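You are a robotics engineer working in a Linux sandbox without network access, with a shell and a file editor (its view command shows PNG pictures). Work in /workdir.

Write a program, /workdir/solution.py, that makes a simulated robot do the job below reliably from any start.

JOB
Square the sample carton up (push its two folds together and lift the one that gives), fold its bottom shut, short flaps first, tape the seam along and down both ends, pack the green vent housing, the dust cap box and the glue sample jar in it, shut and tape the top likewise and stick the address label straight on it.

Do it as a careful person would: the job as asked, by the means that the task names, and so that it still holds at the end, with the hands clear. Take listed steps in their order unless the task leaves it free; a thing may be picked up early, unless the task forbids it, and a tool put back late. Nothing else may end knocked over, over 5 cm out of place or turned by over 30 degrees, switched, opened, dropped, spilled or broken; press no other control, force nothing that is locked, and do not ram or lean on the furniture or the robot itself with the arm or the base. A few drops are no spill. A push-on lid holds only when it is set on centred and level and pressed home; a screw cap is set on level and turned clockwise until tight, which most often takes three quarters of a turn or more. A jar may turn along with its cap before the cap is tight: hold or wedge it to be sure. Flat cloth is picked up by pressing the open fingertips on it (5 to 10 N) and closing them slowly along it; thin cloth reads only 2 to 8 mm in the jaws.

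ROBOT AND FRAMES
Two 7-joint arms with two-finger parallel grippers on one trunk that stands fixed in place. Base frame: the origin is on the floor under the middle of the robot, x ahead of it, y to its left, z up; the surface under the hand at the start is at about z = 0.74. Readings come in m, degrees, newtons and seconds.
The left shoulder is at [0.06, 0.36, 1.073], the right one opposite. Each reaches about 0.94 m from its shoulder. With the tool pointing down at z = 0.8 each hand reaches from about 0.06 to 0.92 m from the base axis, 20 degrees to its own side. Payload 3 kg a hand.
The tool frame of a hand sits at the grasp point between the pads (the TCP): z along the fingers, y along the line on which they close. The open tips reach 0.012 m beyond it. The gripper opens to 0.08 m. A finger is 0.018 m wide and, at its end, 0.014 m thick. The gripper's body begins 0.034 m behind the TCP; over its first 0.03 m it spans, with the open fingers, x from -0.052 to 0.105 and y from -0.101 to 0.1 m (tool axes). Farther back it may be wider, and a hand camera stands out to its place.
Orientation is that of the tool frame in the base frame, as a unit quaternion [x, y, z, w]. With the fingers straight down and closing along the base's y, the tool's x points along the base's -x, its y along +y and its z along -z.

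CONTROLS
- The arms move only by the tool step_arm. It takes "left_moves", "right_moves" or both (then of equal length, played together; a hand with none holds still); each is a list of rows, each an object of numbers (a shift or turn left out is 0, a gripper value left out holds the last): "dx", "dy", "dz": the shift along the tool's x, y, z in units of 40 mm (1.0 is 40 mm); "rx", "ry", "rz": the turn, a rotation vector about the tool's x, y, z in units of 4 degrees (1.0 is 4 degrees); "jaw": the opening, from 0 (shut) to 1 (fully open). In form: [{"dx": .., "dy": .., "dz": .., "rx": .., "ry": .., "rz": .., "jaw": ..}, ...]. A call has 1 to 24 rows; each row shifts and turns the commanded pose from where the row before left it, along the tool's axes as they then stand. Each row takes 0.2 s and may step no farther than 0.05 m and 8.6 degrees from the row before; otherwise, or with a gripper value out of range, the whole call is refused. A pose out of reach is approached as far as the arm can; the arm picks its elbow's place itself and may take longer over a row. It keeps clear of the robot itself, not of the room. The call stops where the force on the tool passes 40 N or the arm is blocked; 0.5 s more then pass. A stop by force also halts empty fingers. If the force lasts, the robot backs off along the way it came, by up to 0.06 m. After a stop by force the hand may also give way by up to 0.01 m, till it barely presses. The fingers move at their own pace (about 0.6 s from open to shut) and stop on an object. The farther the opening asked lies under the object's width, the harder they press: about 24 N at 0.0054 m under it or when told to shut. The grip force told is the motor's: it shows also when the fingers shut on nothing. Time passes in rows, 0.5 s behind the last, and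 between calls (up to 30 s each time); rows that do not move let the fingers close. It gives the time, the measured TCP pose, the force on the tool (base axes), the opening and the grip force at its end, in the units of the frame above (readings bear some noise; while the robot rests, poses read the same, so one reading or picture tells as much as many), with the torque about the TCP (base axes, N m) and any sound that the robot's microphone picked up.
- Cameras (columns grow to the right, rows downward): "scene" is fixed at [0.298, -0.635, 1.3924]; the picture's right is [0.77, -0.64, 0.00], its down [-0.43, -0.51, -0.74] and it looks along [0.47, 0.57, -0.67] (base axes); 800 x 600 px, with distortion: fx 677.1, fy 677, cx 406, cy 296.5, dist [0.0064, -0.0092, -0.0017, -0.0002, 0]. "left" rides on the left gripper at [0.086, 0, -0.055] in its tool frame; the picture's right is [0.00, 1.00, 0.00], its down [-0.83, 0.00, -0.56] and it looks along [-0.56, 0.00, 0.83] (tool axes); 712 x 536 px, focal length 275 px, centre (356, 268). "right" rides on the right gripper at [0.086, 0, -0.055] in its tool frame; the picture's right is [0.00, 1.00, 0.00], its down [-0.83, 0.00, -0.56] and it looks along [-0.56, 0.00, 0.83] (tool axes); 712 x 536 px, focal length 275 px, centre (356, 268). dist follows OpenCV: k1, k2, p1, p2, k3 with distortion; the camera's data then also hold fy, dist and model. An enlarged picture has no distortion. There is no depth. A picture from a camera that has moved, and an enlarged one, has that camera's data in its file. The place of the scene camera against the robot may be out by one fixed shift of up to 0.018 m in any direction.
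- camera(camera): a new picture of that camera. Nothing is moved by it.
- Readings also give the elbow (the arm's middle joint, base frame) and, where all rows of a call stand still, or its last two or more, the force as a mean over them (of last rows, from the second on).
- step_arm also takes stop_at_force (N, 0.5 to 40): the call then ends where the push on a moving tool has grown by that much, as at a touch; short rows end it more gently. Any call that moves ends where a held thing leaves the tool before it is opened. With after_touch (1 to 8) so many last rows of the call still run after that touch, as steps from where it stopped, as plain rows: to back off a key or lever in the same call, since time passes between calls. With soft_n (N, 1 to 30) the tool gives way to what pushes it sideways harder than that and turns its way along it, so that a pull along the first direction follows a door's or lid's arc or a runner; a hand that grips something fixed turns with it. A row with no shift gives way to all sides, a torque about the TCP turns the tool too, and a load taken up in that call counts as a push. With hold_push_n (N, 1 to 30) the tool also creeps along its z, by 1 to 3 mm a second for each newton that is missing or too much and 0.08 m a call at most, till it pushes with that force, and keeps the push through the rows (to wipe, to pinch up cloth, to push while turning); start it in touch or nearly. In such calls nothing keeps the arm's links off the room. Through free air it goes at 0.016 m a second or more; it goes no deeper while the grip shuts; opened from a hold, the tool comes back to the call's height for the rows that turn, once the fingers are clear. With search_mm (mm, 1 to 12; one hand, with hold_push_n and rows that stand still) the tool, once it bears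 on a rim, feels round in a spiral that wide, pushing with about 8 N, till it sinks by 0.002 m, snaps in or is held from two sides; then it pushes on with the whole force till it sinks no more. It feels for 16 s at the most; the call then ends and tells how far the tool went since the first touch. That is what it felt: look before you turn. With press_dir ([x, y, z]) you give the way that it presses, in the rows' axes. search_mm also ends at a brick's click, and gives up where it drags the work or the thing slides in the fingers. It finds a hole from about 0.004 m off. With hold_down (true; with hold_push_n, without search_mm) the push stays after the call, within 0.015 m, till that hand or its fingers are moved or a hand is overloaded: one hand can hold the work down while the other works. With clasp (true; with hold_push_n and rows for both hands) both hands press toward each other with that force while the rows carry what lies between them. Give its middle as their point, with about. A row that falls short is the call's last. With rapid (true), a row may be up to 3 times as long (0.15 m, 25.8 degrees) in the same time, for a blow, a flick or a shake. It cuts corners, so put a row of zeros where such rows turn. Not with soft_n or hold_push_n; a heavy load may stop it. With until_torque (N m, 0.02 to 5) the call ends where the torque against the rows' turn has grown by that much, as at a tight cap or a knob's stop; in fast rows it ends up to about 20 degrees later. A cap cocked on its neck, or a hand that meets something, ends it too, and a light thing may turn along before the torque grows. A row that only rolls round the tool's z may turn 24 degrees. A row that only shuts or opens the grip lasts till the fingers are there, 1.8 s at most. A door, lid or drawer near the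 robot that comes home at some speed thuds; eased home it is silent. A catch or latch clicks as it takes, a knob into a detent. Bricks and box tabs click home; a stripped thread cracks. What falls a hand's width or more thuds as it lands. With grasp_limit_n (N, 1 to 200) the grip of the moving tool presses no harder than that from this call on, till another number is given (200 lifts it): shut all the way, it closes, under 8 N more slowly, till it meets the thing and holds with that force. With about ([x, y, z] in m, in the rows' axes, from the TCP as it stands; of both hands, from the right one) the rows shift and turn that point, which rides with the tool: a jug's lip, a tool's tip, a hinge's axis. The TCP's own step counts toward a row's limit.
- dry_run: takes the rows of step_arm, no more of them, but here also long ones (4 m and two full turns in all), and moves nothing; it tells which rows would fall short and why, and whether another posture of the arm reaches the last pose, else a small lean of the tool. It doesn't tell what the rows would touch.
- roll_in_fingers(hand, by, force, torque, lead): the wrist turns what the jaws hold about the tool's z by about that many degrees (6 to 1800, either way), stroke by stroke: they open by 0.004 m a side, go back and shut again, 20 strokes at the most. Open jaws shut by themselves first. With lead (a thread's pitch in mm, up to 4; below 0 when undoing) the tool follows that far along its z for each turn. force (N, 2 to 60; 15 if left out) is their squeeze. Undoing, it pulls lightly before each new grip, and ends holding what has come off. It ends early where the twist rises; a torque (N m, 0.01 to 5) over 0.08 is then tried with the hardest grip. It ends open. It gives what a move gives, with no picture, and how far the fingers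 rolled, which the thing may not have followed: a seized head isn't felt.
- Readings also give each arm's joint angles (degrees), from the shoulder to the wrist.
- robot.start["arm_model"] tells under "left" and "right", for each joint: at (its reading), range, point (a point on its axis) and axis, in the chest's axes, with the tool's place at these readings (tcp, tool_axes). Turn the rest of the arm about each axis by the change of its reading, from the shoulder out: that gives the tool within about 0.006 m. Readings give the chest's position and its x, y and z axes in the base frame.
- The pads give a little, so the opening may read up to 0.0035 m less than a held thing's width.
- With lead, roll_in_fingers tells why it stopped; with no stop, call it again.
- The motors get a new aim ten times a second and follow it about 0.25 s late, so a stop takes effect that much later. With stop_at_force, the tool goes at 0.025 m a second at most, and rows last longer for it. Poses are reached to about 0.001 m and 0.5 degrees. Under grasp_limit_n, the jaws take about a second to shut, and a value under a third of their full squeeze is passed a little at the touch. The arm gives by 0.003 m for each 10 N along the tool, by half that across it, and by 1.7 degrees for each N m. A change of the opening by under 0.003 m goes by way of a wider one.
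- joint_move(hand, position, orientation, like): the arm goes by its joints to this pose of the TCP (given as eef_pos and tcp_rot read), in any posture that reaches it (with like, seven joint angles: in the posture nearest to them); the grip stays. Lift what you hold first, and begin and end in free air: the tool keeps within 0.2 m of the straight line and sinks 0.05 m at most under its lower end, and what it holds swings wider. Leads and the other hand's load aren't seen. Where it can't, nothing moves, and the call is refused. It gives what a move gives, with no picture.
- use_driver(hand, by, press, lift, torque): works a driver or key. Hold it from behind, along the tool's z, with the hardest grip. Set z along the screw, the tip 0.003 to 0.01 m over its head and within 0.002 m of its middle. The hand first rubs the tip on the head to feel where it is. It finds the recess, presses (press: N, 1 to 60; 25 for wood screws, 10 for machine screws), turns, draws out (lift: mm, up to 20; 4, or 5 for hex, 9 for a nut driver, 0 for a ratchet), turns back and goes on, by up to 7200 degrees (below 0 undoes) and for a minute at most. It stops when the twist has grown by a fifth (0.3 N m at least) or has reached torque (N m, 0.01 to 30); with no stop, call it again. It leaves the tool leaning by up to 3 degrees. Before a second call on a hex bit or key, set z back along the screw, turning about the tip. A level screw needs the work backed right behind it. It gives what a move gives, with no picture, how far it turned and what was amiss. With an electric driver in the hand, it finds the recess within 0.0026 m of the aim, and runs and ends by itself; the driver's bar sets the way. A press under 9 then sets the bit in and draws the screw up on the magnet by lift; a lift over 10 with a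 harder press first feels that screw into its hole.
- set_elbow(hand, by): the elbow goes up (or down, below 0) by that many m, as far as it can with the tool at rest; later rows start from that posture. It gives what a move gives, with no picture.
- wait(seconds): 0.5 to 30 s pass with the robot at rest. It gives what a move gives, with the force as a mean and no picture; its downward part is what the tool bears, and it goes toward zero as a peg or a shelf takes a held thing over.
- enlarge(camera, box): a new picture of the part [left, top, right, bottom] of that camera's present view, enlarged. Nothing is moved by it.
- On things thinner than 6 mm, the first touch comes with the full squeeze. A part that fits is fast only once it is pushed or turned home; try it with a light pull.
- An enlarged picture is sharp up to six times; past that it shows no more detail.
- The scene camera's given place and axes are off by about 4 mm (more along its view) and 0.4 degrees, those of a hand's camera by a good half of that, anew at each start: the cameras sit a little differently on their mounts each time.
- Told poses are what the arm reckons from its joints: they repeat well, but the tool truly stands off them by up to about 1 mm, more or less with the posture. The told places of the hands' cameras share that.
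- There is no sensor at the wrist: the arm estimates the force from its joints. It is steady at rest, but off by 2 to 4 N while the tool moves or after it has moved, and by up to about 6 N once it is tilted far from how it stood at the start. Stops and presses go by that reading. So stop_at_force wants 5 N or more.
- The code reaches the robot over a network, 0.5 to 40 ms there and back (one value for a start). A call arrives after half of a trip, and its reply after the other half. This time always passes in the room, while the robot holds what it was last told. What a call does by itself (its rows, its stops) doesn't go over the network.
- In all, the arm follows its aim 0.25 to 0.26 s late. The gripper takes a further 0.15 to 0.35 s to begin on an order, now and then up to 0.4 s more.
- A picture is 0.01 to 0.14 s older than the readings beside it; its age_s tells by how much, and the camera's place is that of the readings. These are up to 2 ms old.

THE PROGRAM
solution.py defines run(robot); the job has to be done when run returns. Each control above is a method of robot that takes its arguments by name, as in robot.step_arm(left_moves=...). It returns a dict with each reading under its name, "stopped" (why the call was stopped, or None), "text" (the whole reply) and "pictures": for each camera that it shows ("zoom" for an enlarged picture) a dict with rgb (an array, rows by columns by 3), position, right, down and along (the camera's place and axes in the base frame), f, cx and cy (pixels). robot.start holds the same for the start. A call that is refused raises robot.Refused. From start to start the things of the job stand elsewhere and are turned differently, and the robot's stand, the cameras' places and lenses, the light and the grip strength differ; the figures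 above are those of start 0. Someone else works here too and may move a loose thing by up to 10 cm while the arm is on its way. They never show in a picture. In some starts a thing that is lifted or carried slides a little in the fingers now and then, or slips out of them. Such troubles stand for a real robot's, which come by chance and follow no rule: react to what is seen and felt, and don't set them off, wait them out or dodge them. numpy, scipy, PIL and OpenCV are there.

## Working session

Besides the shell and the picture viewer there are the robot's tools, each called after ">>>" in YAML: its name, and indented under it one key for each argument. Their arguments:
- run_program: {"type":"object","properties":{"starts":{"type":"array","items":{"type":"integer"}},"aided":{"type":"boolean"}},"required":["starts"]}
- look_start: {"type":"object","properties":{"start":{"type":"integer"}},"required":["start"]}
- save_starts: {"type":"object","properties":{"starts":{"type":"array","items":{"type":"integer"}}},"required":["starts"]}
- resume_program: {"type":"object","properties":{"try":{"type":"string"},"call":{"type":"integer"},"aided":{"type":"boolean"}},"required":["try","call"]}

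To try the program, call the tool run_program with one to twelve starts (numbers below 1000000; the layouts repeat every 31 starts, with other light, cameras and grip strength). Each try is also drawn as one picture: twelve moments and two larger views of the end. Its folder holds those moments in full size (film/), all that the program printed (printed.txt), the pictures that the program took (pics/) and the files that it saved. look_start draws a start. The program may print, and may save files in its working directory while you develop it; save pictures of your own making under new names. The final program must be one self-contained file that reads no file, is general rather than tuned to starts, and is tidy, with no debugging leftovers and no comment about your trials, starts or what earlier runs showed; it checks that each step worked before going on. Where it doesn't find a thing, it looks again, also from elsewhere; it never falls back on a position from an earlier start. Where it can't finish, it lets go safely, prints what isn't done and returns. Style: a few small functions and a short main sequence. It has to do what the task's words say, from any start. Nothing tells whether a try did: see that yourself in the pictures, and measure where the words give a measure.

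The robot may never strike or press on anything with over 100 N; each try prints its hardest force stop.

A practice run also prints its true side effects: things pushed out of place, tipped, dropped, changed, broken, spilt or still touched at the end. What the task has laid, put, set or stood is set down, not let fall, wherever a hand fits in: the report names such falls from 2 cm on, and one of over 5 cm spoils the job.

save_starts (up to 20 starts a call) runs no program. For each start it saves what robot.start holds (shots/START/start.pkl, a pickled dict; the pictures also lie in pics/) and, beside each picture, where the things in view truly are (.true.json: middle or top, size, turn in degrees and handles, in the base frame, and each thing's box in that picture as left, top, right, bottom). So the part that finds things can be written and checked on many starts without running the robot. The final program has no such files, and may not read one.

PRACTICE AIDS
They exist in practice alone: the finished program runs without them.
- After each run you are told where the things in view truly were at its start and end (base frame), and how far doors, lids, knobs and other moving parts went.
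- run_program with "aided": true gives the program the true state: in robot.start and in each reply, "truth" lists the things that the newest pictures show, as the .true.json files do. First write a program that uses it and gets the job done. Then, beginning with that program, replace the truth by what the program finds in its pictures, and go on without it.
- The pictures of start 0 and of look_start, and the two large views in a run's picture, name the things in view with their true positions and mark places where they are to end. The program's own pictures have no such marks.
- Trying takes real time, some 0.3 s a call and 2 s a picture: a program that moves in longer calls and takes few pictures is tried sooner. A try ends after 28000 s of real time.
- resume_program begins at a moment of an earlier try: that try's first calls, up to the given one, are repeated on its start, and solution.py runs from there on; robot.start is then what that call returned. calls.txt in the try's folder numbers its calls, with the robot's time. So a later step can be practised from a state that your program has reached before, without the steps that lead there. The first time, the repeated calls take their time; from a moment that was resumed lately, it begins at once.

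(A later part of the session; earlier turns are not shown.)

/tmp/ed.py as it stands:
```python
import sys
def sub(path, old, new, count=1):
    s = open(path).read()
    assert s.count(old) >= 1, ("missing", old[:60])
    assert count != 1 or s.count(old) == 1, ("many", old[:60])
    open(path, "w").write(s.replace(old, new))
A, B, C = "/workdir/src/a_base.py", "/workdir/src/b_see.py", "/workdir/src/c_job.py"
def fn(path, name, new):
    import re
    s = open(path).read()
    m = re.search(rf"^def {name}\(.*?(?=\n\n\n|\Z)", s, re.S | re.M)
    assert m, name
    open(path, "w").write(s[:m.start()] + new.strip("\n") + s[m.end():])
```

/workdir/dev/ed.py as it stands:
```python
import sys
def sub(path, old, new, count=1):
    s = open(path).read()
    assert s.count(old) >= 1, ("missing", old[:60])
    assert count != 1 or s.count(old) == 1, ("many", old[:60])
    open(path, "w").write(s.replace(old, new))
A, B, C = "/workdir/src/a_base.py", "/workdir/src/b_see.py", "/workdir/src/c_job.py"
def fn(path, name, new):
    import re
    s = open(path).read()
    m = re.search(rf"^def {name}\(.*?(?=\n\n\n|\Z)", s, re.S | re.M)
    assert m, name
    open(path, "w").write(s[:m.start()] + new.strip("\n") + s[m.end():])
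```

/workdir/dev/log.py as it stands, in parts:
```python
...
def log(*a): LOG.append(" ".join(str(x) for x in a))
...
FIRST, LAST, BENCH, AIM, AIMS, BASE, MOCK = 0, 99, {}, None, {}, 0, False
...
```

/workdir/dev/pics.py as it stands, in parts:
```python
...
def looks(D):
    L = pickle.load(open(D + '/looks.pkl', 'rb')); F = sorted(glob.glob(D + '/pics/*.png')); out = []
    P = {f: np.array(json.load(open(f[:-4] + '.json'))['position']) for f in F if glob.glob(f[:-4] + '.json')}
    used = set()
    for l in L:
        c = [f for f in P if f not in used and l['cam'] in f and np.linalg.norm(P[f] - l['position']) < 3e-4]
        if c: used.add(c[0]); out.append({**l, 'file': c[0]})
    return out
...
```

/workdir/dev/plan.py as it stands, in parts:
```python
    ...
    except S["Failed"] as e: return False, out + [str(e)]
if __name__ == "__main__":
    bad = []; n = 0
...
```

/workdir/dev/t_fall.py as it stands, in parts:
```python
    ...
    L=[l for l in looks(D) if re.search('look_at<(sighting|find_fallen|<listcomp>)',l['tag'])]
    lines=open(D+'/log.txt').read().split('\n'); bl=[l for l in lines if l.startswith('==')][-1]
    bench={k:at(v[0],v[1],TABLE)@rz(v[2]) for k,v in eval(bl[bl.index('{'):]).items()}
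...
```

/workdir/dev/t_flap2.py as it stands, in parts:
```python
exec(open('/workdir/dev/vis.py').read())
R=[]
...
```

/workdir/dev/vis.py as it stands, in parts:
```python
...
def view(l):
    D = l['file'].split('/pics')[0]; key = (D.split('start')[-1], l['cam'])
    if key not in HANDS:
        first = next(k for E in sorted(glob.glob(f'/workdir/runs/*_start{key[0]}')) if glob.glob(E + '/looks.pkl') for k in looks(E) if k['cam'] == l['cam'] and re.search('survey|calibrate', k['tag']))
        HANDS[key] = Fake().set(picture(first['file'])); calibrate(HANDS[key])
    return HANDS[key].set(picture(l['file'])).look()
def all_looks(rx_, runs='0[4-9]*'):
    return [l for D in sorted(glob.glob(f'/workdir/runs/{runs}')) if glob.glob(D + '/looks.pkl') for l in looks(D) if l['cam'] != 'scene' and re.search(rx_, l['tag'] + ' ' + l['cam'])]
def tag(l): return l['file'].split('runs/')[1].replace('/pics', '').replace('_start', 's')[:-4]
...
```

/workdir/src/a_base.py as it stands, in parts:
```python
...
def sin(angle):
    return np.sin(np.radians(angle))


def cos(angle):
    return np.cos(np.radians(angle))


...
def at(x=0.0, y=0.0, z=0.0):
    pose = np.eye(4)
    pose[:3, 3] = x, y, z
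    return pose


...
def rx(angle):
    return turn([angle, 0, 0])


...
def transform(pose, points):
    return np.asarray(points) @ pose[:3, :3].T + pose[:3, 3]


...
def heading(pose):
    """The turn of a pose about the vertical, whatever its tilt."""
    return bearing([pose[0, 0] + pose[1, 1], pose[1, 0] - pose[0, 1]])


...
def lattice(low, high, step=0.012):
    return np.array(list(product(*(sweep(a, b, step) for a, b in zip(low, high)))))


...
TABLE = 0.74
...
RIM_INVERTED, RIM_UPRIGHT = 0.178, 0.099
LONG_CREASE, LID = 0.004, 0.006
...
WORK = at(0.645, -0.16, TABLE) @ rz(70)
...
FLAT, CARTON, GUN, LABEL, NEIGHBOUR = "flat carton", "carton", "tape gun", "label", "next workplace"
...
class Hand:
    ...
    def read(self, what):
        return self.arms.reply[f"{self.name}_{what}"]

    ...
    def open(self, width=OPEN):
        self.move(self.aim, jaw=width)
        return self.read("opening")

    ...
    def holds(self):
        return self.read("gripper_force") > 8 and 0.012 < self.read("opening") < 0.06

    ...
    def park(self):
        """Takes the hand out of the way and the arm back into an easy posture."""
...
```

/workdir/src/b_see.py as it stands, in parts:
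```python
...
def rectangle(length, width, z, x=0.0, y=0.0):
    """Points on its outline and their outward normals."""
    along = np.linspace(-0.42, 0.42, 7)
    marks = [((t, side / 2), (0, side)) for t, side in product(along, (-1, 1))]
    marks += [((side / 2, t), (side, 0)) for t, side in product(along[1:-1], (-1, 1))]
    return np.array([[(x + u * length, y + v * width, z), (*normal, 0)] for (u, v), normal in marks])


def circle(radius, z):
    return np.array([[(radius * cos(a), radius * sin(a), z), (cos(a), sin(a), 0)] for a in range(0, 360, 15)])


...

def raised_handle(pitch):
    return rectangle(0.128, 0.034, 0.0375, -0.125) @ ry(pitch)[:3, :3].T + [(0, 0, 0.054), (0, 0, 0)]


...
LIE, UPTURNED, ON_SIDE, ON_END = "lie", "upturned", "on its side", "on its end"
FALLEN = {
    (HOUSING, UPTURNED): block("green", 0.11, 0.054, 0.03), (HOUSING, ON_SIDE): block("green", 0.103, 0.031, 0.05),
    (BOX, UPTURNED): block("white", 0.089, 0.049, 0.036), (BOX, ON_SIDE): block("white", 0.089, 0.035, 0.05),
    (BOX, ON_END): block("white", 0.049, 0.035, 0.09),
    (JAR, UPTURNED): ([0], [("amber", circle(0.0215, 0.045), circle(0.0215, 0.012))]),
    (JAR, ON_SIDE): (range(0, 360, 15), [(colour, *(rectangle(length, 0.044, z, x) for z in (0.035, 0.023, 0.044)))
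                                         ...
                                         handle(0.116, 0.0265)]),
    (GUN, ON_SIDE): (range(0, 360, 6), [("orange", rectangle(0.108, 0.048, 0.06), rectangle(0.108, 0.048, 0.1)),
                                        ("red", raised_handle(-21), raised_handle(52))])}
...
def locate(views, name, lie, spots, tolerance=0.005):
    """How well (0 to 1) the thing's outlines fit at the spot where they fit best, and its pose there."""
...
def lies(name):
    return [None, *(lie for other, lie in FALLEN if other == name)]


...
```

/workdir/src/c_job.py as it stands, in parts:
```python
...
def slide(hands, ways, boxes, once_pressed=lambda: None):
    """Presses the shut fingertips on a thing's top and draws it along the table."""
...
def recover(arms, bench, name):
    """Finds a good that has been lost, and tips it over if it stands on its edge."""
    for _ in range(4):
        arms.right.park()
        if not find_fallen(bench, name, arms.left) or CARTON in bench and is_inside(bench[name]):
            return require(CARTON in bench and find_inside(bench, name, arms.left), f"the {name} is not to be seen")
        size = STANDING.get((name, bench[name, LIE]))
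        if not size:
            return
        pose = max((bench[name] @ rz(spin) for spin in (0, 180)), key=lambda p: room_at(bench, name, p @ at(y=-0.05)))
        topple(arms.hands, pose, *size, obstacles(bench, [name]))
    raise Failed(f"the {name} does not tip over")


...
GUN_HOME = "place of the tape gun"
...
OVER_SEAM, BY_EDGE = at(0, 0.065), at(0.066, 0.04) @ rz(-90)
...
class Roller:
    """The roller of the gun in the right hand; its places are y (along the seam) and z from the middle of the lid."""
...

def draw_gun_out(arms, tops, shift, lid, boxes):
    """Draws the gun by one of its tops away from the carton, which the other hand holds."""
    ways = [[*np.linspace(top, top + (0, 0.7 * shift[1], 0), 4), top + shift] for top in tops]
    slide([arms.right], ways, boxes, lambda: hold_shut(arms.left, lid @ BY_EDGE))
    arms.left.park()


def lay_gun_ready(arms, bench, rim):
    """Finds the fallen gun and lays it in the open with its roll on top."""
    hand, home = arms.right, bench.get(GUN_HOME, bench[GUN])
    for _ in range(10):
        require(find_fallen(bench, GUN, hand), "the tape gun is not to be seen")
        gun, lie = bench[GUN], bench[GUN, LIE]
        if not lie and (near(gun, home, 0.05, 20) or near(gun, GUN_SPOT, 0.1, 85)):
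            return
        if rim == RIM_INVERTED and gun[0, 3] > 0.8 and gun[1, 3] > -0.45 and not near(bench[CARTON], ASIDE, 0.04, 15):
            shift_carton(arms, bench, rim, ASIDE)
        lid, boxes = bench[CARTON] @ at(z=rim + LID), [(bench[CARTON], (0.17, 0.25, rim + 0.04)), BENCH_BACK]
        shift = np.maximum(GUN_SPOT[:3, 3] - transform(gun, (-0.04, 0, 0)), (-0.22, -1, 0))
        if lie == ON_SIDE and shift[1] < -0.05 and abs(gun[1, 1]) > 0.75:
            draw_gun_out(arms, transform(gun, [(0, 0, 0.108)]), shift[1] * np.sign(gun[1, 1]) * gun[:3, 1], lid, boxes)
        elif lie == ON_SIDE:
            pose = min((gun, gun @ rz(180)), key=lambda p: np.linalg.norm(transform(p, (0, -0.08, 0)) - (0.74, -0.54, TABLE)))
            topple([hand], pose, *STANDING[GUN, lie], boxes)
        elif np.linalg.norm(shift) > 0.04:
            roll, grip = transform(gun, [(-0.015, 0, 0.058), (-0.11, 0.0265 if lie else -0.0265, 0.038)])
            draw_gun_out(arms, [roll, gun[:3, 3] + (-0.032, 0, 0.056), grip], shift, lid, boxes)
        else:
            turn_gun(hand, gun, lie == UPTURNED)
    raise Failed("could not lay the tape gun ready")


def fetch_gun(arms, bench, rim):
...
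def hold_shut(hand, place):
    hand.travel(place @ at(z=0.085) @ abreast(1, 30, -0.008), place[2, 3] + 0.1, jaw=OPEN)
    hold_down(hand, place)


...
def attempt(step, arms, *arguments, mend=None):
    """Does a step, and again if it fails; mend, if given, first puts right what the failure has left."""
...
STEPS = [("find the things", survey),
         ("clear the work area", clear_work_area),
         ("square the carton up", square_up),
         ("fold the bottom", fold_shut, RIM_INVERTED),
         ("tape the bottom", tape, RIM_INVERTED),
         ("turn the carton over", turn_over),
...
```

```bash
cd /workdir && cat > dev/t_gun.py <<'E'
exec(open('/workdir/dev/vis.py').read())
def groups(runs):
    out=[]
    for D in sorted(glob.glob(f'/workdir/runs/{runs}')):
        if not glob.glob(D+'/looks.pkl'): continue
        ls=[l for l in looks(D) if l['cam']=='right' and 'find_fallen' in l['tag']]
        n=0; prev=-1
        for line in open(D+'/log.txt'):
            if line[0]=='#': n=int(line.split()[0][1:])
            m=re.search(r'FALLEN tape gun .* true (-?\d+),(-?\d+),(\d+),(-?\d+) tilt (\d+)',line)
            if 'FALLEN tape gun' in line:
                g=[l for l in ls if prev<l['call']<=n+1]; prev=n+1
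                if m and len(g)==4: out.append((g,[int(k) for k in m.groups()]))
    return out
def rim(side,r=0.054): return np.array([[(r*cos(a),0.024*side,r*(1+sin(a))),(cos(a),side,sin(a))] for a in range(0,360,15)])
FALLEN[GUN,'new']=(range(0,360,6),[("orange",rim(1),rim(-1)),("red", raised_handle(-21), raised_handle(52))])
spots=lattice((0.53,-0.92,TABLE),(0.98,-0.08,TABLE),0.008)
if __name__=='__main__':
    G=groups('08[0-9]*'); seen=[]; k=0
    for g,t in G:
        if any(abs(np.subtract(t,s)).max()<12 for s in seen): continue
        seen.append(t); k+=1
        if not 60<t[4]<120 and k%int(sys.argv[1]): continue
        if k%2!=int(sys.argv[2]) and 60<t[4]<120: continue
        if not 60<t[4]<120 and (k//int(sys.argv[1]))%2!=int(sys.argv[2]): continue
        vs=[view(l) for l in g]
        near_=spots[np.linalg.norm(spots[:,:2]-np.array(t[:2])/1000,axis=1)<0.15]
        first=max(vs[:2],key=lambda v:max(locate([v],GUN,lie,near_)[0] for lie in lies(GUN)))
        r=[locate([first,*vs[2:]],GUN,lie,near_,0.004) for lie in lies(GUN)]
        print(tag(g[-1]),t,' '.join(f"{(lie or 'N')[0]}{s:.2f}" for lie,(s,p) in zip(lies(GUN),r)),[(int(p[0,3]*1000),int(p[1,3]*1000),int(heading(p))) for s,p in r[2:]] if 60<t[4]<120 else '',flush=True)
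E
(timeout 550 python3 dev/t_gun.py 5 0 > v/g0.txt 2>&1 &) ; timeout 550 python3 dev/t_gun.py 5 1 > v/g1.txt 2>&1; sleep 10; cat v/g0.txt v/g1.txt | sort -t, -k5 | sed 's/_right//' | cut -c1-140
```

```text
088s213/441 [921, -98, 769, -127, 0] N0.46 u0.18 o0.21 n0.30 
084s207/238 [931, -198, 769, -147, 0] N0.74 u0.20 o0.33 n0.37 
088s222/472 [966, -490, 769, 136, 0] N0.78 u0.20 o0.34 n0.41 
084s212/210 [608, -575, 769, -36, 0] N0.78 u0.31 o0.29 n0.30 
081s161/148 [685, -503, 769, -20, 0] N0.80 u0.25 o0.29 n0.31 
081s167/273 [732, -649, 769, 17, 0] N0.80 u0.43 o0.31 n0.36 
088s211/267 [893, -251, 769, -140, 0] N0.81 u0.25 o0.27 n0.37 
084s210/186 [747, -406, 769, 152, 0] N0.83 u0.41 o0.39 n0.43 
085s212/599 [911, -453, 769, 105, 0] N0.84 u0.37 o0.35 n0.40 
085s210/444 [659, -564, 769, -39, 0] N0.85 u0.29 o0.29 n0.39 
088s226/210 [652, -580, 769, -11, 0] N0.85 u0.29 o0.35 n0.36 
088s222/145 [786, -291, 769, -146, 0] N0.85 u0.39 o0.35 n0.40 
084s210/634 [659, -549, 769, -175, 0] N0.86 u0.25 o0.34 n0.37 
088s226/510 [785, -502, 769, 174, 0] N0.88 u0.27 o0.37 n0.37 
084s209/333 [667, -544, 769, -158, 0] N0.88 u0.27 o0.38 n0.38 
084s208/582 [850, -355, 769, 167, 0] N0.89 u0.26 o0.37 n0.40 
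085s214/303 [750, -479, 769, -1, 0] N0.89 u0.42 o0.42 n0.36 
081s165/376 [840, -547, 769, 12, 0] N0.94 u0.30 o0.34 n0.35 
088s211/502 [913, -355, 768, -51, 175] N0.30 u0.64 o0.30 n0.37 
085s207/474 [711, -312, 767, 15, 176] N0.17 u0.67 o0.19 n0.21 
085s213/347 [656, -573, 767, -159, 176] N0.17 u0.80 o0.27 n0.27 
085s215/352 [648, -564, 767, 149, 176] N0.17 u0.83 o0.23 n0.31 
081s167/169 [668, -546, 767, -4, 176] N0.21 u0.71 o0.20 n0.23 
084s212/430 [764, -664, 767, -150, 176] N0.22 u0.73 o0.28 n0.35 
084s208/265 [767, -679, 767, -167, 176] N0.22 u0.75 o0.27 n0.35 
088s207/241 [701, -544, 767, -116, 176] N0.22 u0.85 o0.26 n0.30 
085s211/305 [763, -383, 767, -60, 176] N0.24 u0.72 o0.28 n0.31 
088s213/145 [722, -514, 767, 150, 176] N0.25 u0.78 o0.28 n0.26 
086s222/145 [968, -291, 767, -96, 176] N0.26 u0.47 o0.23 n0.32 
085s214/533 [735, -556, 767, 162, 176] N0.26 u0.81 o0.25 n0.28 
084s206/191 [655, -548, 769, -113, 180] N0.30 u0.78 o0.20 n0.27 
085s213/443 [948, -274, 815, -159, 90] N0.00 u0.17 o0.50 n0.60 [(917, -287, -161), (910, -290, -160)]
083s185/325 [965, -557, 789, -176, 90] N0.00 u0.18 o0.58 n0.67 [(913, -561, -175), (923, -562, -174)]
084s206/443 [945, -547, 817, -166, 90] N0.00 u0.21 o0.54 n0.58 [(921, -553, -166), (917, -555, -166)]
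083s185/378 [997, -562, 789, 176, 90] N0.00 u0.24 o0.49 n0.58 [(955, -559, 176), (955, -559, 176)]
083s185/347 [981, -560, 789, -180, 90] N0.00 u0.26 o0.51 n0.60 [(939, -561, -179), (939, -561, -179)]
088s219/153 [895, -442, 800, 175, 90] N0.15 u0.22 o0.55 n0.60 [(851, -438, 174), (857, -439, 174)]
088s213/286 [935, -413, 789, -167, 90] N0.16 u0.18 o0.62 n0.74 [(885, -424, -166), (894, -422, -166)]
088s225/279 [933, -333, 810, 147, 90] N0.16 u0.20 o0.35 n0.50 [(904, -313, 149), (903, -316, 147)]
083s185/282 [932, -552, 789, -174, 90] N0.17 u0.15 o0.56 n0.73 [(881, -558, -173), (889, -559, -173)]
088s226/622 [956, -272, 810, 160, 90] N0.17 u0.21 o0.32 n0.38 [(919, -268, 171), (920, -261, 161)]
083s185/304 [950, -551, 789, -173, 90] N0.18 u0.15 o0.59 n0.68 [(900, -558, -172), (908, -558, -172)]
084s206/421 [944, -258, 820, 178, 90] N0.18 u0.18 o0.29 n0.47 [(938, -258, -178), (917, -257, -179)]
085s215/454 [950, -523, 802, -131, 90] N0.18 u0.20 o0.47 n0.46 [(923, -555, -132), (923, -552, -133)]
083s185/194 [873, -556, 789, 170, 90] N0.18 u0.30 o0.63 n0.65 [(825, -547, 169), (832, -549, 170)]
080s155/393 [789, -280, 789, -121, 90] N0.18 u0.34 o0.61 n0.60 [(763, -319, -121), (764, -319, -121)]
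083s185/173 [856, -536, 789, 165, 90] N0.18 u0.35 o0.68 n0.69 [(808, -523, 165), (816, -525, 165)]
085s211/290 [626, -356, 789, -98, 90] N0.19 u0.28 o0.61 n0.72 [(619, -402, -97), (621, -394, -97)]
081s167/197 [676, -683, 789, 78, 90] N0.19 u0.32 o0.58 n0.64 [(686, -634, 78), (685, -635, 78)]
085s215/434 [948, -316, 805, -179, 90] N0.20 u0.19 o0.47 n0.60 [(908, -316, -177), (909, -317, -177)]
081s167/217 [661, -671, 789, 63, 90] N0.20 u0.29 o0.54 n0.62 [(682, -628, 63), (681, -628, 63)]
081s167/258 [660, -560, 789, 46, 90] N0.20 u0.31 o0.62 n0.63 [(691, -526, 46), (686, -531, 47)]
085s212/763 [878, -532, 789, -167, 90] N0.20 u0.33 o0.57 n0.74 [(839, -541, -166), (839, -542, -166)]
083s185/150 [845, -389, 789, 164, 90] N0.20 u0.36 o0.56 n0.70 [(797, -375, 163), (804, -378, 163)]
080s155/436 [798, -327, 789, -125, 90] N0.20 u0.37 o0.65 n0.69 [(771, -366, -124), (774, -362, -124)]
083s185/216 [886, -556, 789, 174, 90] N0.21 u0.16 o0.62 n0.64 [(836, -549, 173), (845, -551, 174)]
083s185/260 [917, -555, 789, -178, 90] N0.21 u0.27 o0.59 n0.76 [(875, -556, -178), (875, -556, -178)]
083s185/238 [901, -551, 789, -179, 90] N0.21 u0.29 o0.60 n0.66 [(853, -552, -179), (860, -553, -179)]
081s167/238 [658, -653, 789, 46, 90] N0.21 u0.31 o0.56 n0.62 [(686, -625, 46), (684, -624, 46)]
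081s164/407 [689, -320, 789, 161, 90] N0.21 u0.34 o0.57 n0.67 [(643, -304, 160), (649, -308, 160)]
085s210/169 [599, -544, 789, 167, 90] N0.21 u0.34 o0.64 n0.72 [(557, -535, 166), (557, -535, 167)]
081s168/451 [623, -302, 789, 162, 90] N0.21 u0.35 o0.54 n0.66 [(583, -286, 160), (583, -287, 161)]
084s206/274 [839, -320, 789, 171, 90] N0.21 u0.35 o0.55 n0.72 [(798, -314, 170), (798, -315, 171)]
085s210/148 [670, -350, 789, 161, 90] N0.22 u0.31 o0.57 n0.74 [(623, -334, 160), (629, -337, 160)]
084s208/250 [851, -534, 789, 141, 90] N0.22 u0.31 o0.63 n0.75 [(819, -508, 140), (819, -509, 140)]
084s210/443 [701, -553, 789, -130, 90] N0.22 u0.36 o0.65 n0.69 [(669, -590, -130), (673, -586, -129)]
080s155/457 [802, -408, 789, -118, 90] N0.22 u0.38 o0.61 n0.68 [(779, -449, -117), (783, -444, -117)]
084s207/136 [730, -394, 827, -66, 90] N0.23 u0.13 o0.70 n0.71 [(734, -405, -63), (734, -405, -63)]
085s212/744 [863, -319, 796, -172, 90] N0.23 u0.27 o0.51 n0.60 [(818, -325, -171), (845, -323, -170)]
085s211/132 [730, -318, 789, -160, 90] N0.23 u0.33 o0.58 n0.70 [(689, -332, -160), (690, -332, -159)]
085s214/382 [823, -405, 789, 156, 90] N0.23 u0.33 o0.59 n0.69 [(779, -386, 155), (785, -391, 156)]
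088s213/123 [759, -393, 789, 159, 90] N0.23 u0.33 o0.60 n0.77 [(713, -375, 158), (721, -380, 158)]
085s212/251 [819, -520, 789, 147, 90] N0.23 u0.34 o0.63 n0.71 [(778, -494, 146), (784, -499, 147)]
085s212/438 [686, -465, 789, 171, 90] N0.23 u0.36 o0.59 n0.66 [(640, -457, 170), (647, -459, 171)]
084s210/170 [740, -548, 789, 171, 90] N0.23 u0.37 o0.61 n0.72 [(690, -541, 171), (698, -543, 171)]
085s207/277 [922, -367, 802, -178, 90] N0.24 u0.19 o0.54 n0.62 [(882, -370, -177), (882, -370, -177)]
084s210/148 [739, -385, 789, 162, 90] N0.24 u0.34 o0.60 n0.73 [(691, -369, 161), (697, -373, 161)]
085s207/158 [799, -554, 789, 172, 90] N0.24 u0.36 o0.59 n0.71 [(749, -546, 171), (756, -549, 171)]
085s212/410 [679, -387, 789, 162, 90] N0.25 u0.34 o0.59 n0.75 [(633, -372, 162), (640, -375, 162)]
085s206/297 [680, -404, 789, -177, 90] N0.25 u0.34 o0.60 n0.73 [(632, -406, -177), (640, -407, -177)]
084s213/129 [935, -353, 789, 171, 90] N0.29 u0.31 o0.51 n0.74 [(885, -346, 171), (894, -348, 171)]
088s213/252 [930, -425, 789, 164, 90] N0.31 u0.26 o0.51 n0.67 [(889, -415, 164), (889, -415, 164)]
084s208/226 [850, -347, 789, 147, 90] N0.36 u0.33 o0.54 n0.77 [(815, -325, 147), (816, -325, 147)]
088s225/356 [930, -381, 789, 96, 90] N0.37 u0.21 o0.41 n0.66 [(927, -333, 94), (925, -341, 94)]
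088s215/426 [1006, -337, 789, 95, 90] N0.39 u0.00 o0.34 n0.63 [(984, -302, 100), (997, -300, 94)]
085s212/236 [890, -481, 789, 118, 90] N0.39 u0.31 o0.51 n0.73 [(868, -447, 118), (870, -446, 117)]
088s225/378 [934, -486, 789, 97, 90] N0.42 u0.16 o0.43 n0.64 [(931, -437, 95), (928, -447, 96)]
088s225/311 [938, -386, 789, 115, 90] N0.44 u0.34 o0.42 n0.62 [(922, -340, 112), (920, -350, 114)]
088s215/370 [998, -321, 789, 100, 90] N0.45 u0.00 o0.35 n0.62 [(974, -284, 104), (989, -281, 98)]
088s225/424 [929, -486, 789, 85, 90] N0.45 u0.24 o0.38 n0.69 [(927, -438, 86), (932, -447, 83)]
085s212/148 [894, -413, 789, 133, 90] N0.46 u0.29 o0.49 n0.72 [(867, -383, 131), (866, -384, 132)]
```

```bash
cd /workdir && cp -r src bak/088_src && python3 - <<'E'
exec(open('/workdir/dev/ed.py').read())
sub(B,'''def raised_handle(pitch):''','''def standing_roll(side):
    return (circle(0.054, 0.024 * side) + [(0, 0.054, 0), (0, 0, side)]) @ rx(90)[:3, :3].T


def raised_handle(pitch):''')
sub(B,'''[("orange", rectangle(0.108, 0.048, 0.06), rectangle(0.108, 0.048, 0.1)),''','''[("orange", standing_roll(-1), standing_roll(1)),''')
fn(C,'draw_gun_out','''def draw_gun_out(arms, tops, shifts, lid, boxes):
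    """Draws the gun by one of its tops away from the carton, which the other hand holds."""
    slide([arms.right], [top + shifts for top in tops], boxes, lambda: hold_shut(arms.left, lid @ BY_EDGE))
    arms.left.park()
''')
sub(C,'''        if lie == ON_SIDE and shift[1] < -0.05 and abs(gun[1, 1]) > 0.75:
            draw_gun_out(arms, transform(gun, [(0, 0, 0.108)]), shift[1] * np.sign(gun[1, 1]) * gun[:3, 1], lid, boxes)
''','''        along_axle = (shift @ gun[:3, 1]) * gun[:3, 1]
        if lie == ON_SIDE and np.linalg.norm(along_axle) > 0.06:
            draw_gun_out(arms, transform(gun, [(0, 0, 0.108)]), np.linspace(0, along_axle, 5), lid, boxes)
''')
sub(C,'''            draw_gun_out(arms, [roll, gun[:3, 3] + (-0.032, 0, 0.056), grip], shift, lid, boxes)
''','''            round_carton = [*np.linspace(0, shift * (0, 0.7, 0), 4), shift]
            draw_gun_out(arms, [roll, gun[:3, 3] + (-0.032, 0, 0.056), grip], round_carton, lid, boxes)
''')
E
cat rs; cat dev/x_gun.py; grep -n "DROPS\|find_lid<fetch\|park<fetch" runs/088_start215/log.txt | cut -c1-100; D=runs/088_start215 ./lg 283 300 | cut -c1-120
```

```text
#!/usr/bin/env python3
# rs run stepno|@call [last] [mode] [extra files]: builds solution.py to resume that run; prints the call number
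import sys, glob, re, pickle, os, subprocess
os.chdir('/workdir'); a = sys.argv[1:] + ['99', 'see'][len(sys.argv) - 3:]; D = sorted(glob.glob(f'runs/{a[0]}*'))[0]
names = ['find', 'clear', 'square', 'fold the b', 'tape the b', 'turn', 'pack', 'fold the t', 'tape the t', 'stick']
rows = [(int(re.search(r'call (\d+)', l)[1]), next(i for i, n in enumerate(names) if l[3:].startswith(n)), l[l.index('{'):].strip()) for l in open(D + '/log.txt') if l.startswith('==')]
if a[1][0] == '@': call = int(a[1][1:]); _, n, bench = [r for r in rows if r[0] <= call][-1]
else: call, n, bench = [r for r in rows if r[1] == int(a[1])][0]
A = pickle.load(open(D + '/aims.pkl', 'rb')); aim = A[max(k for k in A if k <= call)]
subprocess.run(['./mk', *a[3:]], env={**os.environ, 'PRE': f"FIRST,LAST,BASE={n},{a[2]},{call};BENCH={bench};AIM={aim};CAL={A.get(-1)}\n" + os.environ.get('PRE', '')}); print(D, 'call', call)
def gun_drops(arms, bench, rim):
    rng = np.random.default_rng(int(bench[GUN][0, 3] * 1e6))
    plan = [("straighten_gun", rng.integers(19, 26)), ("straighten_gun", rng.integers(38, 42)), ("straighten_gun", rng.integers(42, 47)) if rng.random() < .5 else ("tape_top", rng.integers(2, 9))]
    for key, k in plan:
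        DROPS.clear(); DROPS[key] = [int(k)]; log("   DROPS", DROPS)
        try: tape_seam(arms, bench, rim)
        except Failed as e:
            log("   RESULT", e)
            if "does not work" in str(e): raise
            _lg0(arms)
    DROPS.clear(); tape(arms, bench, rim)
STEPS[4] = ("tape the bottom", gun_drops, RIM_INVERTED); LAST = 5
73:   DROPS {'straighten_gun': [22]}
180:   DROPS {'straighten_gun': [38]}
267:   DROPS {'straighten_gun': [45]}
#283 607s rise R[718,-638,1039] e-1,0,-1 F1,-1,-3 o75.0 | c[618,-236,871 -20 90] w? b?,?,?,? t?,?,?,? g[754,-613,769 11 
#284 608s travel L[520,520,1060] e0,0,0 F0,0,-1 | c[618,-236,871 -20 90] w? b?,?,?,? t?,?,?,? g[754,-613,769 11 0]
#285 611s travel R[520,-561,1059] e0,-1,-1 F1,-1,-2 o75.0 | c[618,-236,871 -20 90] w? b?,90,53,? t?,?,1,? g[754,-613,769
   DROPS
#286 614s travel L[597,-47,1194] e4,0,-2 F-2,1,-1 R[594,-274,1196] e0,0,-1 F1,-1,-2 | c[618,-236,871 -20 90] w88 b90,90,
   see carton 0.54 off 2,0,0.3
   see carton 0.54 off 1,-1,-0.6
#289 617s travel R[519,-560,1060] e-1,0,0 F0,-2,-1 | c[618,-236,871 -20 90] w88 b90,90,53,53 t0,?,?,2 g[754,-613,769 11 
#290 619s travel L[587,-137,1024] e0,0,1 F-1,1,-2 | c[618,-236,871 -20 90] w88 b90,90,53,53 t0,?,1,2
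#291 620s hold_down L[587,-138,983] e0,0,0 F0,-1,-2 | c[618,-236,871 -20 90] w88 b90,90,53,53 t0,?,1,2
#292 623s hold_down L[586,-139,939] e0,-2,12 F-4,2,21 o78.1 | c[617,-237,871 -20 90] w88 b90,90,90,90 t0,?,1,1
#293 626s travel R[719,-639,932] e0,-1,1 F0,-1,-1 | c[617,-237,871 -20 90] w88 b90,90,90,90 t0,?,2,0 g[754,-613,769 11 0
   see tape gun 0.85 at 788,-596,11 err 1,2,0
#295 627s travel R[718,-635,821] e0,0,0 F0,0,-2 | c[617,-237,871 -20 90] w88 b90,90,90,90 t0,?,2,0 g[754,-613,769 11 0]
   see tape gun 0.77 at 787,-597,10 err -1,2,-0
#297 628s take_gun R[718,-635,806] e0,0,0 F3,-1,-1 o55.0 | c[617,-237,871 -20 90] w88 b90,90,90,90 t0,?,2,0 g[754,-613,7
#298 631s lower_to R[718,-635,771] e0,0,0 F2,-1,-1 o55.0 | c[617,-237,871 -20 90] w88 b90,90,90,90 t0,?,2,0 g[754,-613,7
#299 632s grip R[718,-636,772] e0,0,1 F2,-2,0 o22.1 | c[617,-237,871 -20 90] w88 b90,90,90,90 t0,?,2,0 g[754,-611,769 11
#300 634s take_gun R[718,-636,820] e-1,0,-1 F2,0,-6 o22.1 | c[617,-237,871 -20 90] w88 b90,90,90,90 t0,?,2,0 g[753,-611,
```

```bash
cd /workdir && D=runs/088_start215 ./lg 301 326 | cut -c1-100; D=runs/088_start225 ./lg 214 240 | cut -c1-100; grep -n "DROPS" dev/log.py | cut -c1-250
```

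```text
#301 638s straighten_gun R[718,-380,1076] e-2,-2,1 F-1,0,-7 o22.1 | c[617,-237,871 -20 90] w88 b90,9
#302 642s straighten_gun R[733,-312,1074] e0,-1,0 F-2,-2,-5 o22.1 | c[617,-237,871 -20 90] w88 b90,9
#304 646s straighten_gun R[823,-224,1060] e0,0,0 F0,0,-4 o0.0 | c[617,-237,871 -20 90] w88 b90,90,90
   TROUBLE the tape gun is not in the fingers
#305 647s open L[587,-139,939] e0,-2,12 F-1,0,19 o78.6 | c[617,-237,871 -20 90] w88 b90,90,90,90 t0,
#306 648s rise L[586,-137,1039] e0,0,-1 F-1,-1,-3 | c[618,-236,871 -20 90] w88 b90,90,53,53 t0,?,1,1
#307 650s open R[823,-224,1059] e0,0,0 F0,-1,-2 o19.9 | c[618,-236,871 -20 90] w88 b90,90,53,53 t0,?
#308 650s rise R[823,-224,1059] e0,0,0 F0,-1,-2 o19.9 | c[618,-236,871 -20 90] w88 b90,90,53,53 t0,?
#309 654s travel L[519,520,1059] e-1,0,-1 F0,0,-1 | c[618,-236,871 -20 90] w88 b90,90,53,53 t?,0,1,1
   JOINT_MOVE 310 left -14,-10,-5,131,-1,58,-63
#311 660s travel R[519,-559,1061] e-1,1,1 F2,0,0 o19.9 | c[618,-236,871 -20 90] w? b?,90,53,? t?,?,1
   JOINT_MOVE 312 right -10,-7,-13,128,-2,59,-67
#313 666s travel L[594,-45,1195] e0,0,-1 F0,1,-2 R[594,-272,1197] e0,0,1 F2,0,-2 | c[618,-236,871 -2
   see carton 0.61 off 0,0,-0.4
   see carton 0.56 off 0,0,-0.6
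#316 670s travel L[520,521,1059] e0,1,-1 F0,0,-2 | c[618,-236,871 -20 90] w88 b90,90,53,53 t0,?,1,?
#317 672s travel R[520,-560,1059] e0,0,-1 F2,0,0 | c[618,-236,871 -20 90] w? b?,90,53,? t?,?,1,?
#318 674s travel R[732,-586,1017] e0,-1,2 F1,-1,-1 | c[618,-236,871 -20 90] w88 b?,90,53,? t?,0,1,? 
#320 675s travel R[731,-425,1015] e0,0,-1 F3,2,-2 | c[618,-236,871 -20 90] w88 b90,90,53,53 t?,0,1,?
#322 679s travel R[845,-280,1009] e0,0,0 F2,0,-2 | c[618,-236,871 -20 90] w88 b90,90,53,53 t?,0,1,? 
#324 681s travel R[790,-256,1010] e0,0,1 F2,0,-1 | c[618,-236,871 -20 90] w88 b90,90,53,53 t?,0,1,1 
   FALLEN tape gun True None at 959,-290,740,100 true 998,-321,789,100 tilt 90
#326 686s travel L[595,-46,1194] e1,-1,-3 F0,2,-2 R[595,-274,1197] e1,-2,1 F0,0,-2 | c[618,-236,871 
   see carton 0.65 off 0,0,0.4
   see carton 0.57 off 0,0,-0.1
#214 478s straighten_gun R[722,-372,1075] e1,0,1 F1,-1,-2 o21.8 | c[615,-233,871 -19 90] w88 b90,90,
#215 482s straighten_gun R[732,-305,1074] e0,-1,-1 F1,-3,-2 o21.8 | c[615,-233,871 -19 90] w88 b90,9
#217 485s straighten_gun R[786,-332,1060] e0,0,0 F2,0,2 o0.0 | c[615,-233,871 -19 90] w88 b90,90,90,
   TROUBLE the tape gun is not in the fingers
#218 486s open L[582,-135,938] e0,-1,12 F-3,3,19 o78.4 | c[615,-233,871 -19 90] w88 b90,90,90,90 t0,
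#219 487s rise L[582,-133,1039] e0,1,-1 F-1,2,-2 | c[615,-232,871 -19 90] w88 b89,90,53,53 t0,?,1,1
#220 488s open R[787,-332,1059] e0,0,0 F2,0,2 o19.9 | c[615,-232,871 -19 90] w88 b89,90,53,53 t0,?,1
#221 489s rise R[787,-332,1059] e0,0,0 F2,0,2 o19.9 | c[615,-232,871 -19 90] w88 b89,90,53,53 t0,?,1
#222 494s travel L[521,519,1062] e1,-1,2 F-2,0,-1 | c[615,-232,871 -19 90] w88 b89,90,53,53 t?,-0,1,
   JOINT_MOVE 223 left -15,-10,-4,131,-1,58,-63
#224 501s travel R[520,-560,1059] e0,0,-1 F0,0,0 o19.9 | c[615,-232,871 -19 90] w? b?,?,53,? t?,?,1,
#225 504s travel L[588,-41,1199] e-2,-1,2 F-2,3,0 R[590,-268,1195] e0,1,-1 F-1,-1,1 | c[615,-232,871
   see carton 0.66 off -1,1,-0.0
   see carton 0.50 off -1,1,-0.0
#228 509s travel L[520,521,1060] e0,1,0 F-1,1,-1 | c[615,-232,871 -19 90] w88 b89,90,53,53 t0,-0,1,?
#229 512s travel R[521,-560,1060] e1,0,0 F-1,-1,-1 | c[615,-232,871 -19 90] w? b?,?,53,? t?,?,1,?
#230 514s travel R[730,-586,1016] e-1,-1,0 F0,1,-1 | c[615,-232,871 -19 90] w88 b?,90,53,? t?,?,1,? 
#232 516s travel R[732,-426,1015] e0,-2,-1 F0,-1,0 | c[615,-232,871 -19 90] w88 b89,90,53,53 t?,-0,1
#234 521s travel R[850,-294,1010] e0,1,2 F0,1,0 | c[615,-232,871 -19 90] w88 b89,90,53,53 t?,-0,1,? 
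#236 523s travel R[789,-267,1008] e0,0,-1 F1,0,1 | c[615,-232,871 -19 90] w88 b89,90,53,53 t?,-0,1,1
   FALLEN tape gun True on its side at 903,-313,740,150 true 933,-333,810,147 tilt 90
#238 528s travel L[591,-42,1193] e2,-1,-3 F-2,2,-2 R[589,-268,1197] e0,0,1 F1,0,0 | c[615,-232,871 -
   see carton 0.64 off 1,0,-0.0
   see carton 0.48 off 0,-1,-1.0
17:DROPS, LASTR = {}, [None]   # function name -> list of row counts (while holding) after which the jaws are opened; None skips a carry
22:    key = next((k for k in DROPS if k in names and DROPS[k]), None); hs = [h for h in ("left", "right") if h + "_moves" in kw]
26:    k = DROPS[key][0]
27:    if k >= len(rows): DROPS[key][0] -= len(rows); return
28:    DROPS[key].pop(0); rows = rows[:k] + [{**r, "jaw": LASTR[0][h + "_opening"] / .08 + .12} for r in (rows[k:] + [{}] * 3)[:3]]
37:            r = fault(s._r, kw) if name == "step_arm" and DROPS else None
```

```bash
cd /workdir && cat > dev/x_fetch.py <<'E'
def fetch_only(arms, bench, rim):
    bench[GUN_HOME] = bench[GUN]
    attempt(put_gun_back, arms, bench, Roller(arms.right, WORK @ at(z=rim + LID)), mend=lambda: fetch_gun(arms, bench, rim))
STEPS[4] = ("tape the bottom", fetch_only, RIM_INVERTED); LAST = 4
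E
./rs 088_start215 @312 4 see dev/x_fetch.py
```

```text
runs/088_start215 call 312
```

>>> resume_program:
  try: "runs/088_start215"
  call: 312
  aided: true

```text
start 215: the program ran to its end; ended at 831 s after 92 calls; force stops 0; side effects: none; picture: runs/089_start215/film.png
truly, at the start (base frame, m): sample carton middle [0.73, -0.19, 0.742], turned -90.0 degrees; green vent housing middle [0.6, 0.033, 0.755], turned -121.0 degrees; sample carton inside top [0.685, -0.19, 0.823], turned -90.0 degrees; dust cap box middle [0.728, 0.184, 0.758], turned 125.0 degrees; glue sample jar middle [0.607, 0.162, 0.762], turned -89.0 degrees; address label middle [0.86, 0.06, 0.815], turned -90.0 degrees; sample carton back bottom flap middle [0.639, -0.35, 0.751], turned to 0.0 degrees (shut 90.0, open 0.0); sample carton front bottom flap middle [0.639, -0.19, 0.742], turned to 0.0 degrees (shut 90.0, open 0.0); sample carton right bottom flap middle [0.643, -0.39, 0.745], turned to -0.0 degrees (shut 90.0, open 0.0); sample carton left bottom flap middle [0.643, -0.15, 0.748], turned to 0.0 degrees (shut 90.0, open 0.0); sample carton back wall middle [0.73, -0.35, 0.751], turned to 178.0 degrees (shut 90.0, open 0.0); sample carton right wall middle [0.73, -0.39, 0.745], turned to 2.0 degrees (shut 90.0, open 0.0); sample carton left wall middle [0.73, -0.15, 0.748], turned to 2.0 degrees (shut 90.0, open 0.0); sample carton back top flap middle [0.821, -0.35, 0.751], turned to 0.0 degrees (shut 90.0, open 0.0); label feeder middle [0.886, 0.06, 0.777], turned -90.0 degrees; sample carton right top flap middle [0.817, -0.39, 0.745], turned to -0.0 degrees (shut 90.0, open 0.0)
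truly, at the end (base frame, m): sample carton middle [0.629, -0.132, 0.871], turned 0.0 degrees; green vent housing middle [0.603, 0.303, 0.755], turned -60.0 degrees; dust cap box middle [0.728, 0.184, 0.758], turned 125.0 degrees; glue sample jar middle [0.607, 0.162, 0.762], turned -89.0 degrees; address label middle [0.86, 0.06, 0.815], turned -90.0 degrees
truly, parts that move: sample carton back bottom flap turns from 90 (shut) to 0 (open) degrees: 0 at the start, 0 to 90.3 on the way, 53.2 at the end; sample carton front bottom flap turns from 90 (shut) to 0 (open) degrees: 0 at the start, 0 to 90.3 on the way, 53.2 at the end; sample carton right bottom flap turns from 90 (shut) to 0 (open) degrees: -0 at the start, -7.9 to 146.9 on the way, 88.8 at the end; sample carton left bottom flap turns from 90 (shut) to 0 (open) degrees: 0 at the start, -7.6 to 146.2 on the way, 88.8 at the end; sample carton back wall turns from 90 (shut) to 0 (open) degrees: 178 at the start, 48.6 to 178 on the way, 92.3 at the end; sample carton right wall turns from 90 (shut) to 0 (open) degrees: 2 at the start, 2 to 131.4 on the way, 87.7 at the end; sample carton left wall turns from 90 (shut) to 0 (open) degrees: 2 at the start, 2 to 131.4 on the way, 87.7 at the end; sample carton back top flap turns from 90 (shut) to 0 (open) degrees: 0 at the start, 0 to 3.6 on the way, 1.4 at the end
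Trouble: the tape gun is not in the fingers.
Trouble: a pose is out of reach.
Trouble: a pose is out of reach.
Trouble: a pose is out of reach.
Stopped: put gun back does not work. Not done: tape the bottom.
```

```bash
cd /workdir && ./gd 089; ./rs 088_start225 @224 4 see dev/x_fetch.py
```

```text
 (o 989,-282,98 t90) draw !#346 a pose is out of reach (o 988,-282,97 t90) draw !#368 a pose is out of reach (o 989,-280,97 t90) draw !#391 a pose is out of reach FAILED
runs/088_start225 call 224
```

>>> resume_program:
  try: "runs/088_start225"
  call: 224
  aided: true

```text
start 225: the program ran to its end; ended at 752 s after 119 calls; force stops 0; side effects: none; picture: runs/090_start225/film.png
truly, at the start (base frame, m): sample carton middle [0.709, -0.164, 0.742], turned -74.0 degrees; green vent housing middle [0.631, 0.029, 0.755], turned -174.0 degrees; sample carton inside top [0.666, -0.176, 0.823], turned -74.0 degrees; dust cap box middle [0.643, 0.22, 0.758], turned 141.0 degrees; glue sample jar middle [0.779, 0.025, 0.762], turned 28.0 degrees; address label middle [0.766, 0.184, 0.815], turned -101.0 degrees; sample carton left bottom flap middle [0.614, -0.149, 0.748], turned to 0.0 degrees (shut 90.0, open 0.0); sample carton front bottom flap middle [0.621, -0.189, 0.742], turned to 0.0 degrees (shut 90.0, open 0.0); label feeder middle [0.792, 0.179, 0.777], turned -101.0 degrees; sample carton back bottom flap middle [0.664, -0.343, 0.751], turned to 0.0 degrees (shut 90.0, open 0.0); sample carton left wall middle [0.698, -0.125, 0.748], turned to 2.0 degrees (shut 90.0, open 0.0); sample carton right bottom flap middle [0.678, -0.38, 0.745], turned to -0.0 degrees (shut 90.0, open 0.0); sample carton back wall middle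 [0.752, -0.318, 0.751], turned to 178.0 degrees (shut 90.0, open 0.0); sample carton left top flap middle [0.782, -0.102, 0.748], turned to 0.0 degrees (shut 90.0, open 0.0)
truly, at the end (base frame, m): sample carton middle [0.612, -0.235, 0.871], turned -20.0 degrees; green vent housing middle [0.58, 0.142, 0.755], turned 90.0 degrees; sample carton inside top [0.64, -0.159, 0.916], turned -20.0 degrees; dust cap box middle [0.643, 0.22, 0.758], turned 141.0 degrees; glue sample jar middle [0.579, 0.305, 0.762], turned -54.0 degrees; address label middle [0.766, 0.184, 0.815], turned -101.0 degrees; sample carton front bottom flap middle [0.623, -0.205, 0.947], turned to 53.1 degrees (shut 90.0, open 0.0); sample carton front top flap middle [0.612, -0.235, 0.78], turned to -0.1 degrees (shut 90.0, open 0.0); red tape gun middle [0.824, -0.577, 0.769], turned -4.0 degrees; sample carton right bottom flap middle [0.72, -0.186, 0.918], turned to 90.0 degrees (shut 90.0, open 0.0)
truly, parts that move: sample carton left bottom flap turns from 90 (shut) to 0 (open) degrees: 0 at the start, -7.6 to 144.9 on the way, 88.8 at the end; sample carton front bottom flap turns from 90 (shut) to 0 (open) degrees: 0 at the start, 0 to 90.3 on the way, 53.1 at the end; sample carton back bottom flap turns from 90 (shut) to 0 (open) degrees: 0 at the start, 0 to 90.3 on the way, 53.3 at the end; sample carton left wall turns from 90 (shut) to 0 (open) degrees: 2 at the start, 2 to 131.7 on the way, 87.6 at the end; sample carton right bottom flap turns from 90 (shut) to 0 (open) degrees: -0 at the start, -7.5 to 149.4 on the way, 90 at the end; sample carton back wall turns from 90 (shut) to 0 (open) degrees: 178 at the start, 48.3 to 178 on the way, 92.4 at the end; sample carton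 left top flap turns from 90 (shut) to 0 (open) degrees: 0 at the start, 0 to 0 on the way, 0 at the end; sample carton right wall turns from 90 (shut) to 0 (open) degrees: 2 at the start, 2 to 131.7 on the way, 87.6 at the end
Trouble: the tape gun is not in the fingers.
```

```bash
cd /workdir && ./gd 090
```

```text
 (o 904,-316,148 t90) draw (u 853,-366,118 t176) draw (u 645,-519,119 t176) turn (N 724,-574,-8 t0)
```

```bash
cd /workdir && D=runs/089_start215 Q='s/zzz//' ./lg 343 347 | cut -c1-260
```

```text
#344 718s travel L[520,520,1060] e0,0,0 F0,2,-2 o60.0 q(-16,-9,-3,131,0,59,-64) | c[629,-132,871 0 90] w? b?,?,?,? t?,?,?,?
#345 724s travel R[957,-283,908] e0,1,1 F1,0,-4 o0.0 q(-4,68,14,53,-37,17,-152) | c[629,-132,871 0 90] w88 b?,89,53,53 t?,0,0,? g[998,-321,789 100 90]
   ! 346 slide right hand out of reach, approached as far as the arm can: row 17 (row 17: the arm is stretched; short by 0.004 m and 0.0 degrees)
#346 728s slide R[973,-283,865] e0,0,0 F1,-2,-4 o0.0 q(0,86,16,26,-30,25,-163) | c[629,-132,871 0 90] w88 b?,89,53,53 t?,0,0,? g[998,-320,789 99 90]
   TROUBLE a pose is out of reach
#347 729s open L[520,520,1060] e0,0,0 F0,2,-2 q(-16,-9,-3,131,0,59,-64) | c[629,-132,871 0 90] w88 b?,89,53,53 t?,0,0,? g[998,-320,789 99 90]
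```

```bash
cd /workdir && python3 - <<'E'
exec(open('/workdir/dev/ed.py').read())
sub(C,'''transform(gun, [(0, 0, 0.108)]), np.linspace''','''transform(gun, [(0, y, 0.108) for y in (0, -0.02, 0.02)]), np.linspace''')
E
./rs 088_start215 @312 4 see dev/x_fetch.py
```

```text
runs/088_start215 call 312
```

>>> resume_program:
  try: "runs/088_start215"
  call: 312
  aided: true

```text
start 215: the program ran to its end; ended at 1034 s after 170 calls; force stops 0; side effects: none; picture: runs/091_start215/film.png
truly, at the start (base frame, m): sample carton middle [0.73, -0.19, 0.742], turned -90.0 degrees; green vent housing middle [0.6, 0.033, 0.755], turned -121.0 degrees; sample carton inside top [0.685, -0.19, 0.823], turned -90.0 degrees; dust cap box middle [0.728, 0.184, 0.758], turned 125.0 degrees; glue sample jar middle [0.607, 0.162, 0.762], turned -89.0 degrees; address label middle [0.86, 0.06, 0.815], turned -90.0 degrees; sample carton back bottom flap middle [0.639, -0.35, 0.751], turned to 0.0 degrees (shut 90.0, open 0.0); sample carton front bottom flap middle [0.639, -0.19, 0.742], turned to 0.0 degrees (shut 90.0, open 0.0); sample carton right bottom flap middle [0.643, -0.39, 0.745], turned to -0.0 degrees (shut 90.0, open 0.0); sample carton left bottom flap middle [0.643, -0.15, 0.748], turned to 0.0 degrees (shut 90.0, open 0.0); sample carton back wall middle [0.73, -0.35, 0.751], turned to 178.0 degrees (shut 90.0, open 0.0); sample carton right wall middle [0.73, -0.39, 0.745], turned to 2.0 degrees (shut 90.0, open 0.0); sample carton left wall middle [0.73, -0.15, 0.748], turned to 2.0 degrees (shut 90.0, open 0.0); sample carton back top flap middle [0.821, -0.35, 0.751], turned to 0.0 degrees (shut 90.0, open 0.0);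 label feeder middle [0.886, 0.06, 0.777], turned -90.0 degrees; sample carton right top flap middle [0.817, -0.39, 0.745], turned to -0.0 degrees (shut 90.0, open 0.0)
truly, at the end (base frame, m): sample carton middle [0.627, -0.124, 0.871], turned 0.0 degrees; green vent housing middle [0.603, 0.303, 0.755], turned -60.0 degrees; dust cap box middle [0.728, 0.184, 0.758], turned 125.0 degrees; glue sample jar middle [0.607, 0.162, 0.762], turned -89.0 degrees; address label middle [0.86, 0.06, 0.815], turned -90.0 degrees
truly, parts that move: sample carton back bottom flap turns from 90 (shut) to 0 (open) degrees: 0 at the start, 0 to 90.3 on the way, 53.3 at the end; sample carton front bottom flap turns from 90 (shut) to 0 (open) degrees: 0 at the start, 0 to 53.3 on the way, 53.2 at the end; sample carton right bottom flap turns from 90 (shut) to 0 (open) degrees: -0 at the start, -0 to 90.1 on the way, 90.1 at the end; sample carton left bottom flap turns from 90 (shut) to 0 (open) degrees: 0 at the start, 0 to 90.1 on the way, 90 at the end; sample carton back wall turns from 90 (shut) to 0 (open) degrees: 178 at the start, 92.4 to 178 on the way, 92.4 at the end; sample carton right wall turns from 90 (shut) to 0 (open) degrees: 2 at the start, 2 to 87.6 on the way, 87.6 at the end; sample carton left wall turns from 90 (shut) to 0 (open) degrees: 2 at the start, 2 to 87.6 on the way, 87.6 at the end; sample carton back top flap turns from 90 (shut) to 0 (open) degrees: 0 at the start, 0 to 4.1 on the way, 1.3 at the end
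Trouble: the tape gun is not in the fingers.
Trouble: a pose is out of reach.
Trouble: a pose is out of reach.
Trouble: a pose is out of reach.
Stopped: put gun back does not work. Not done: tape the bottom.
```

```bash
cd /workdir && ./gd 091
```

```text
 (o 989,-279,98 t90) draw (o 995,-278,90 t90) draw (o 996,-278,90 t90) draw (o 997,-278,91 t90) draw (N 993,-278,85 t90) draw !#424 a pose is out of reach (N 993,-278,85 t90) draw !#447 a pose is out of reach (N 993,-278,85 t90) draw !#469 a pose is out of reach FAILED
```

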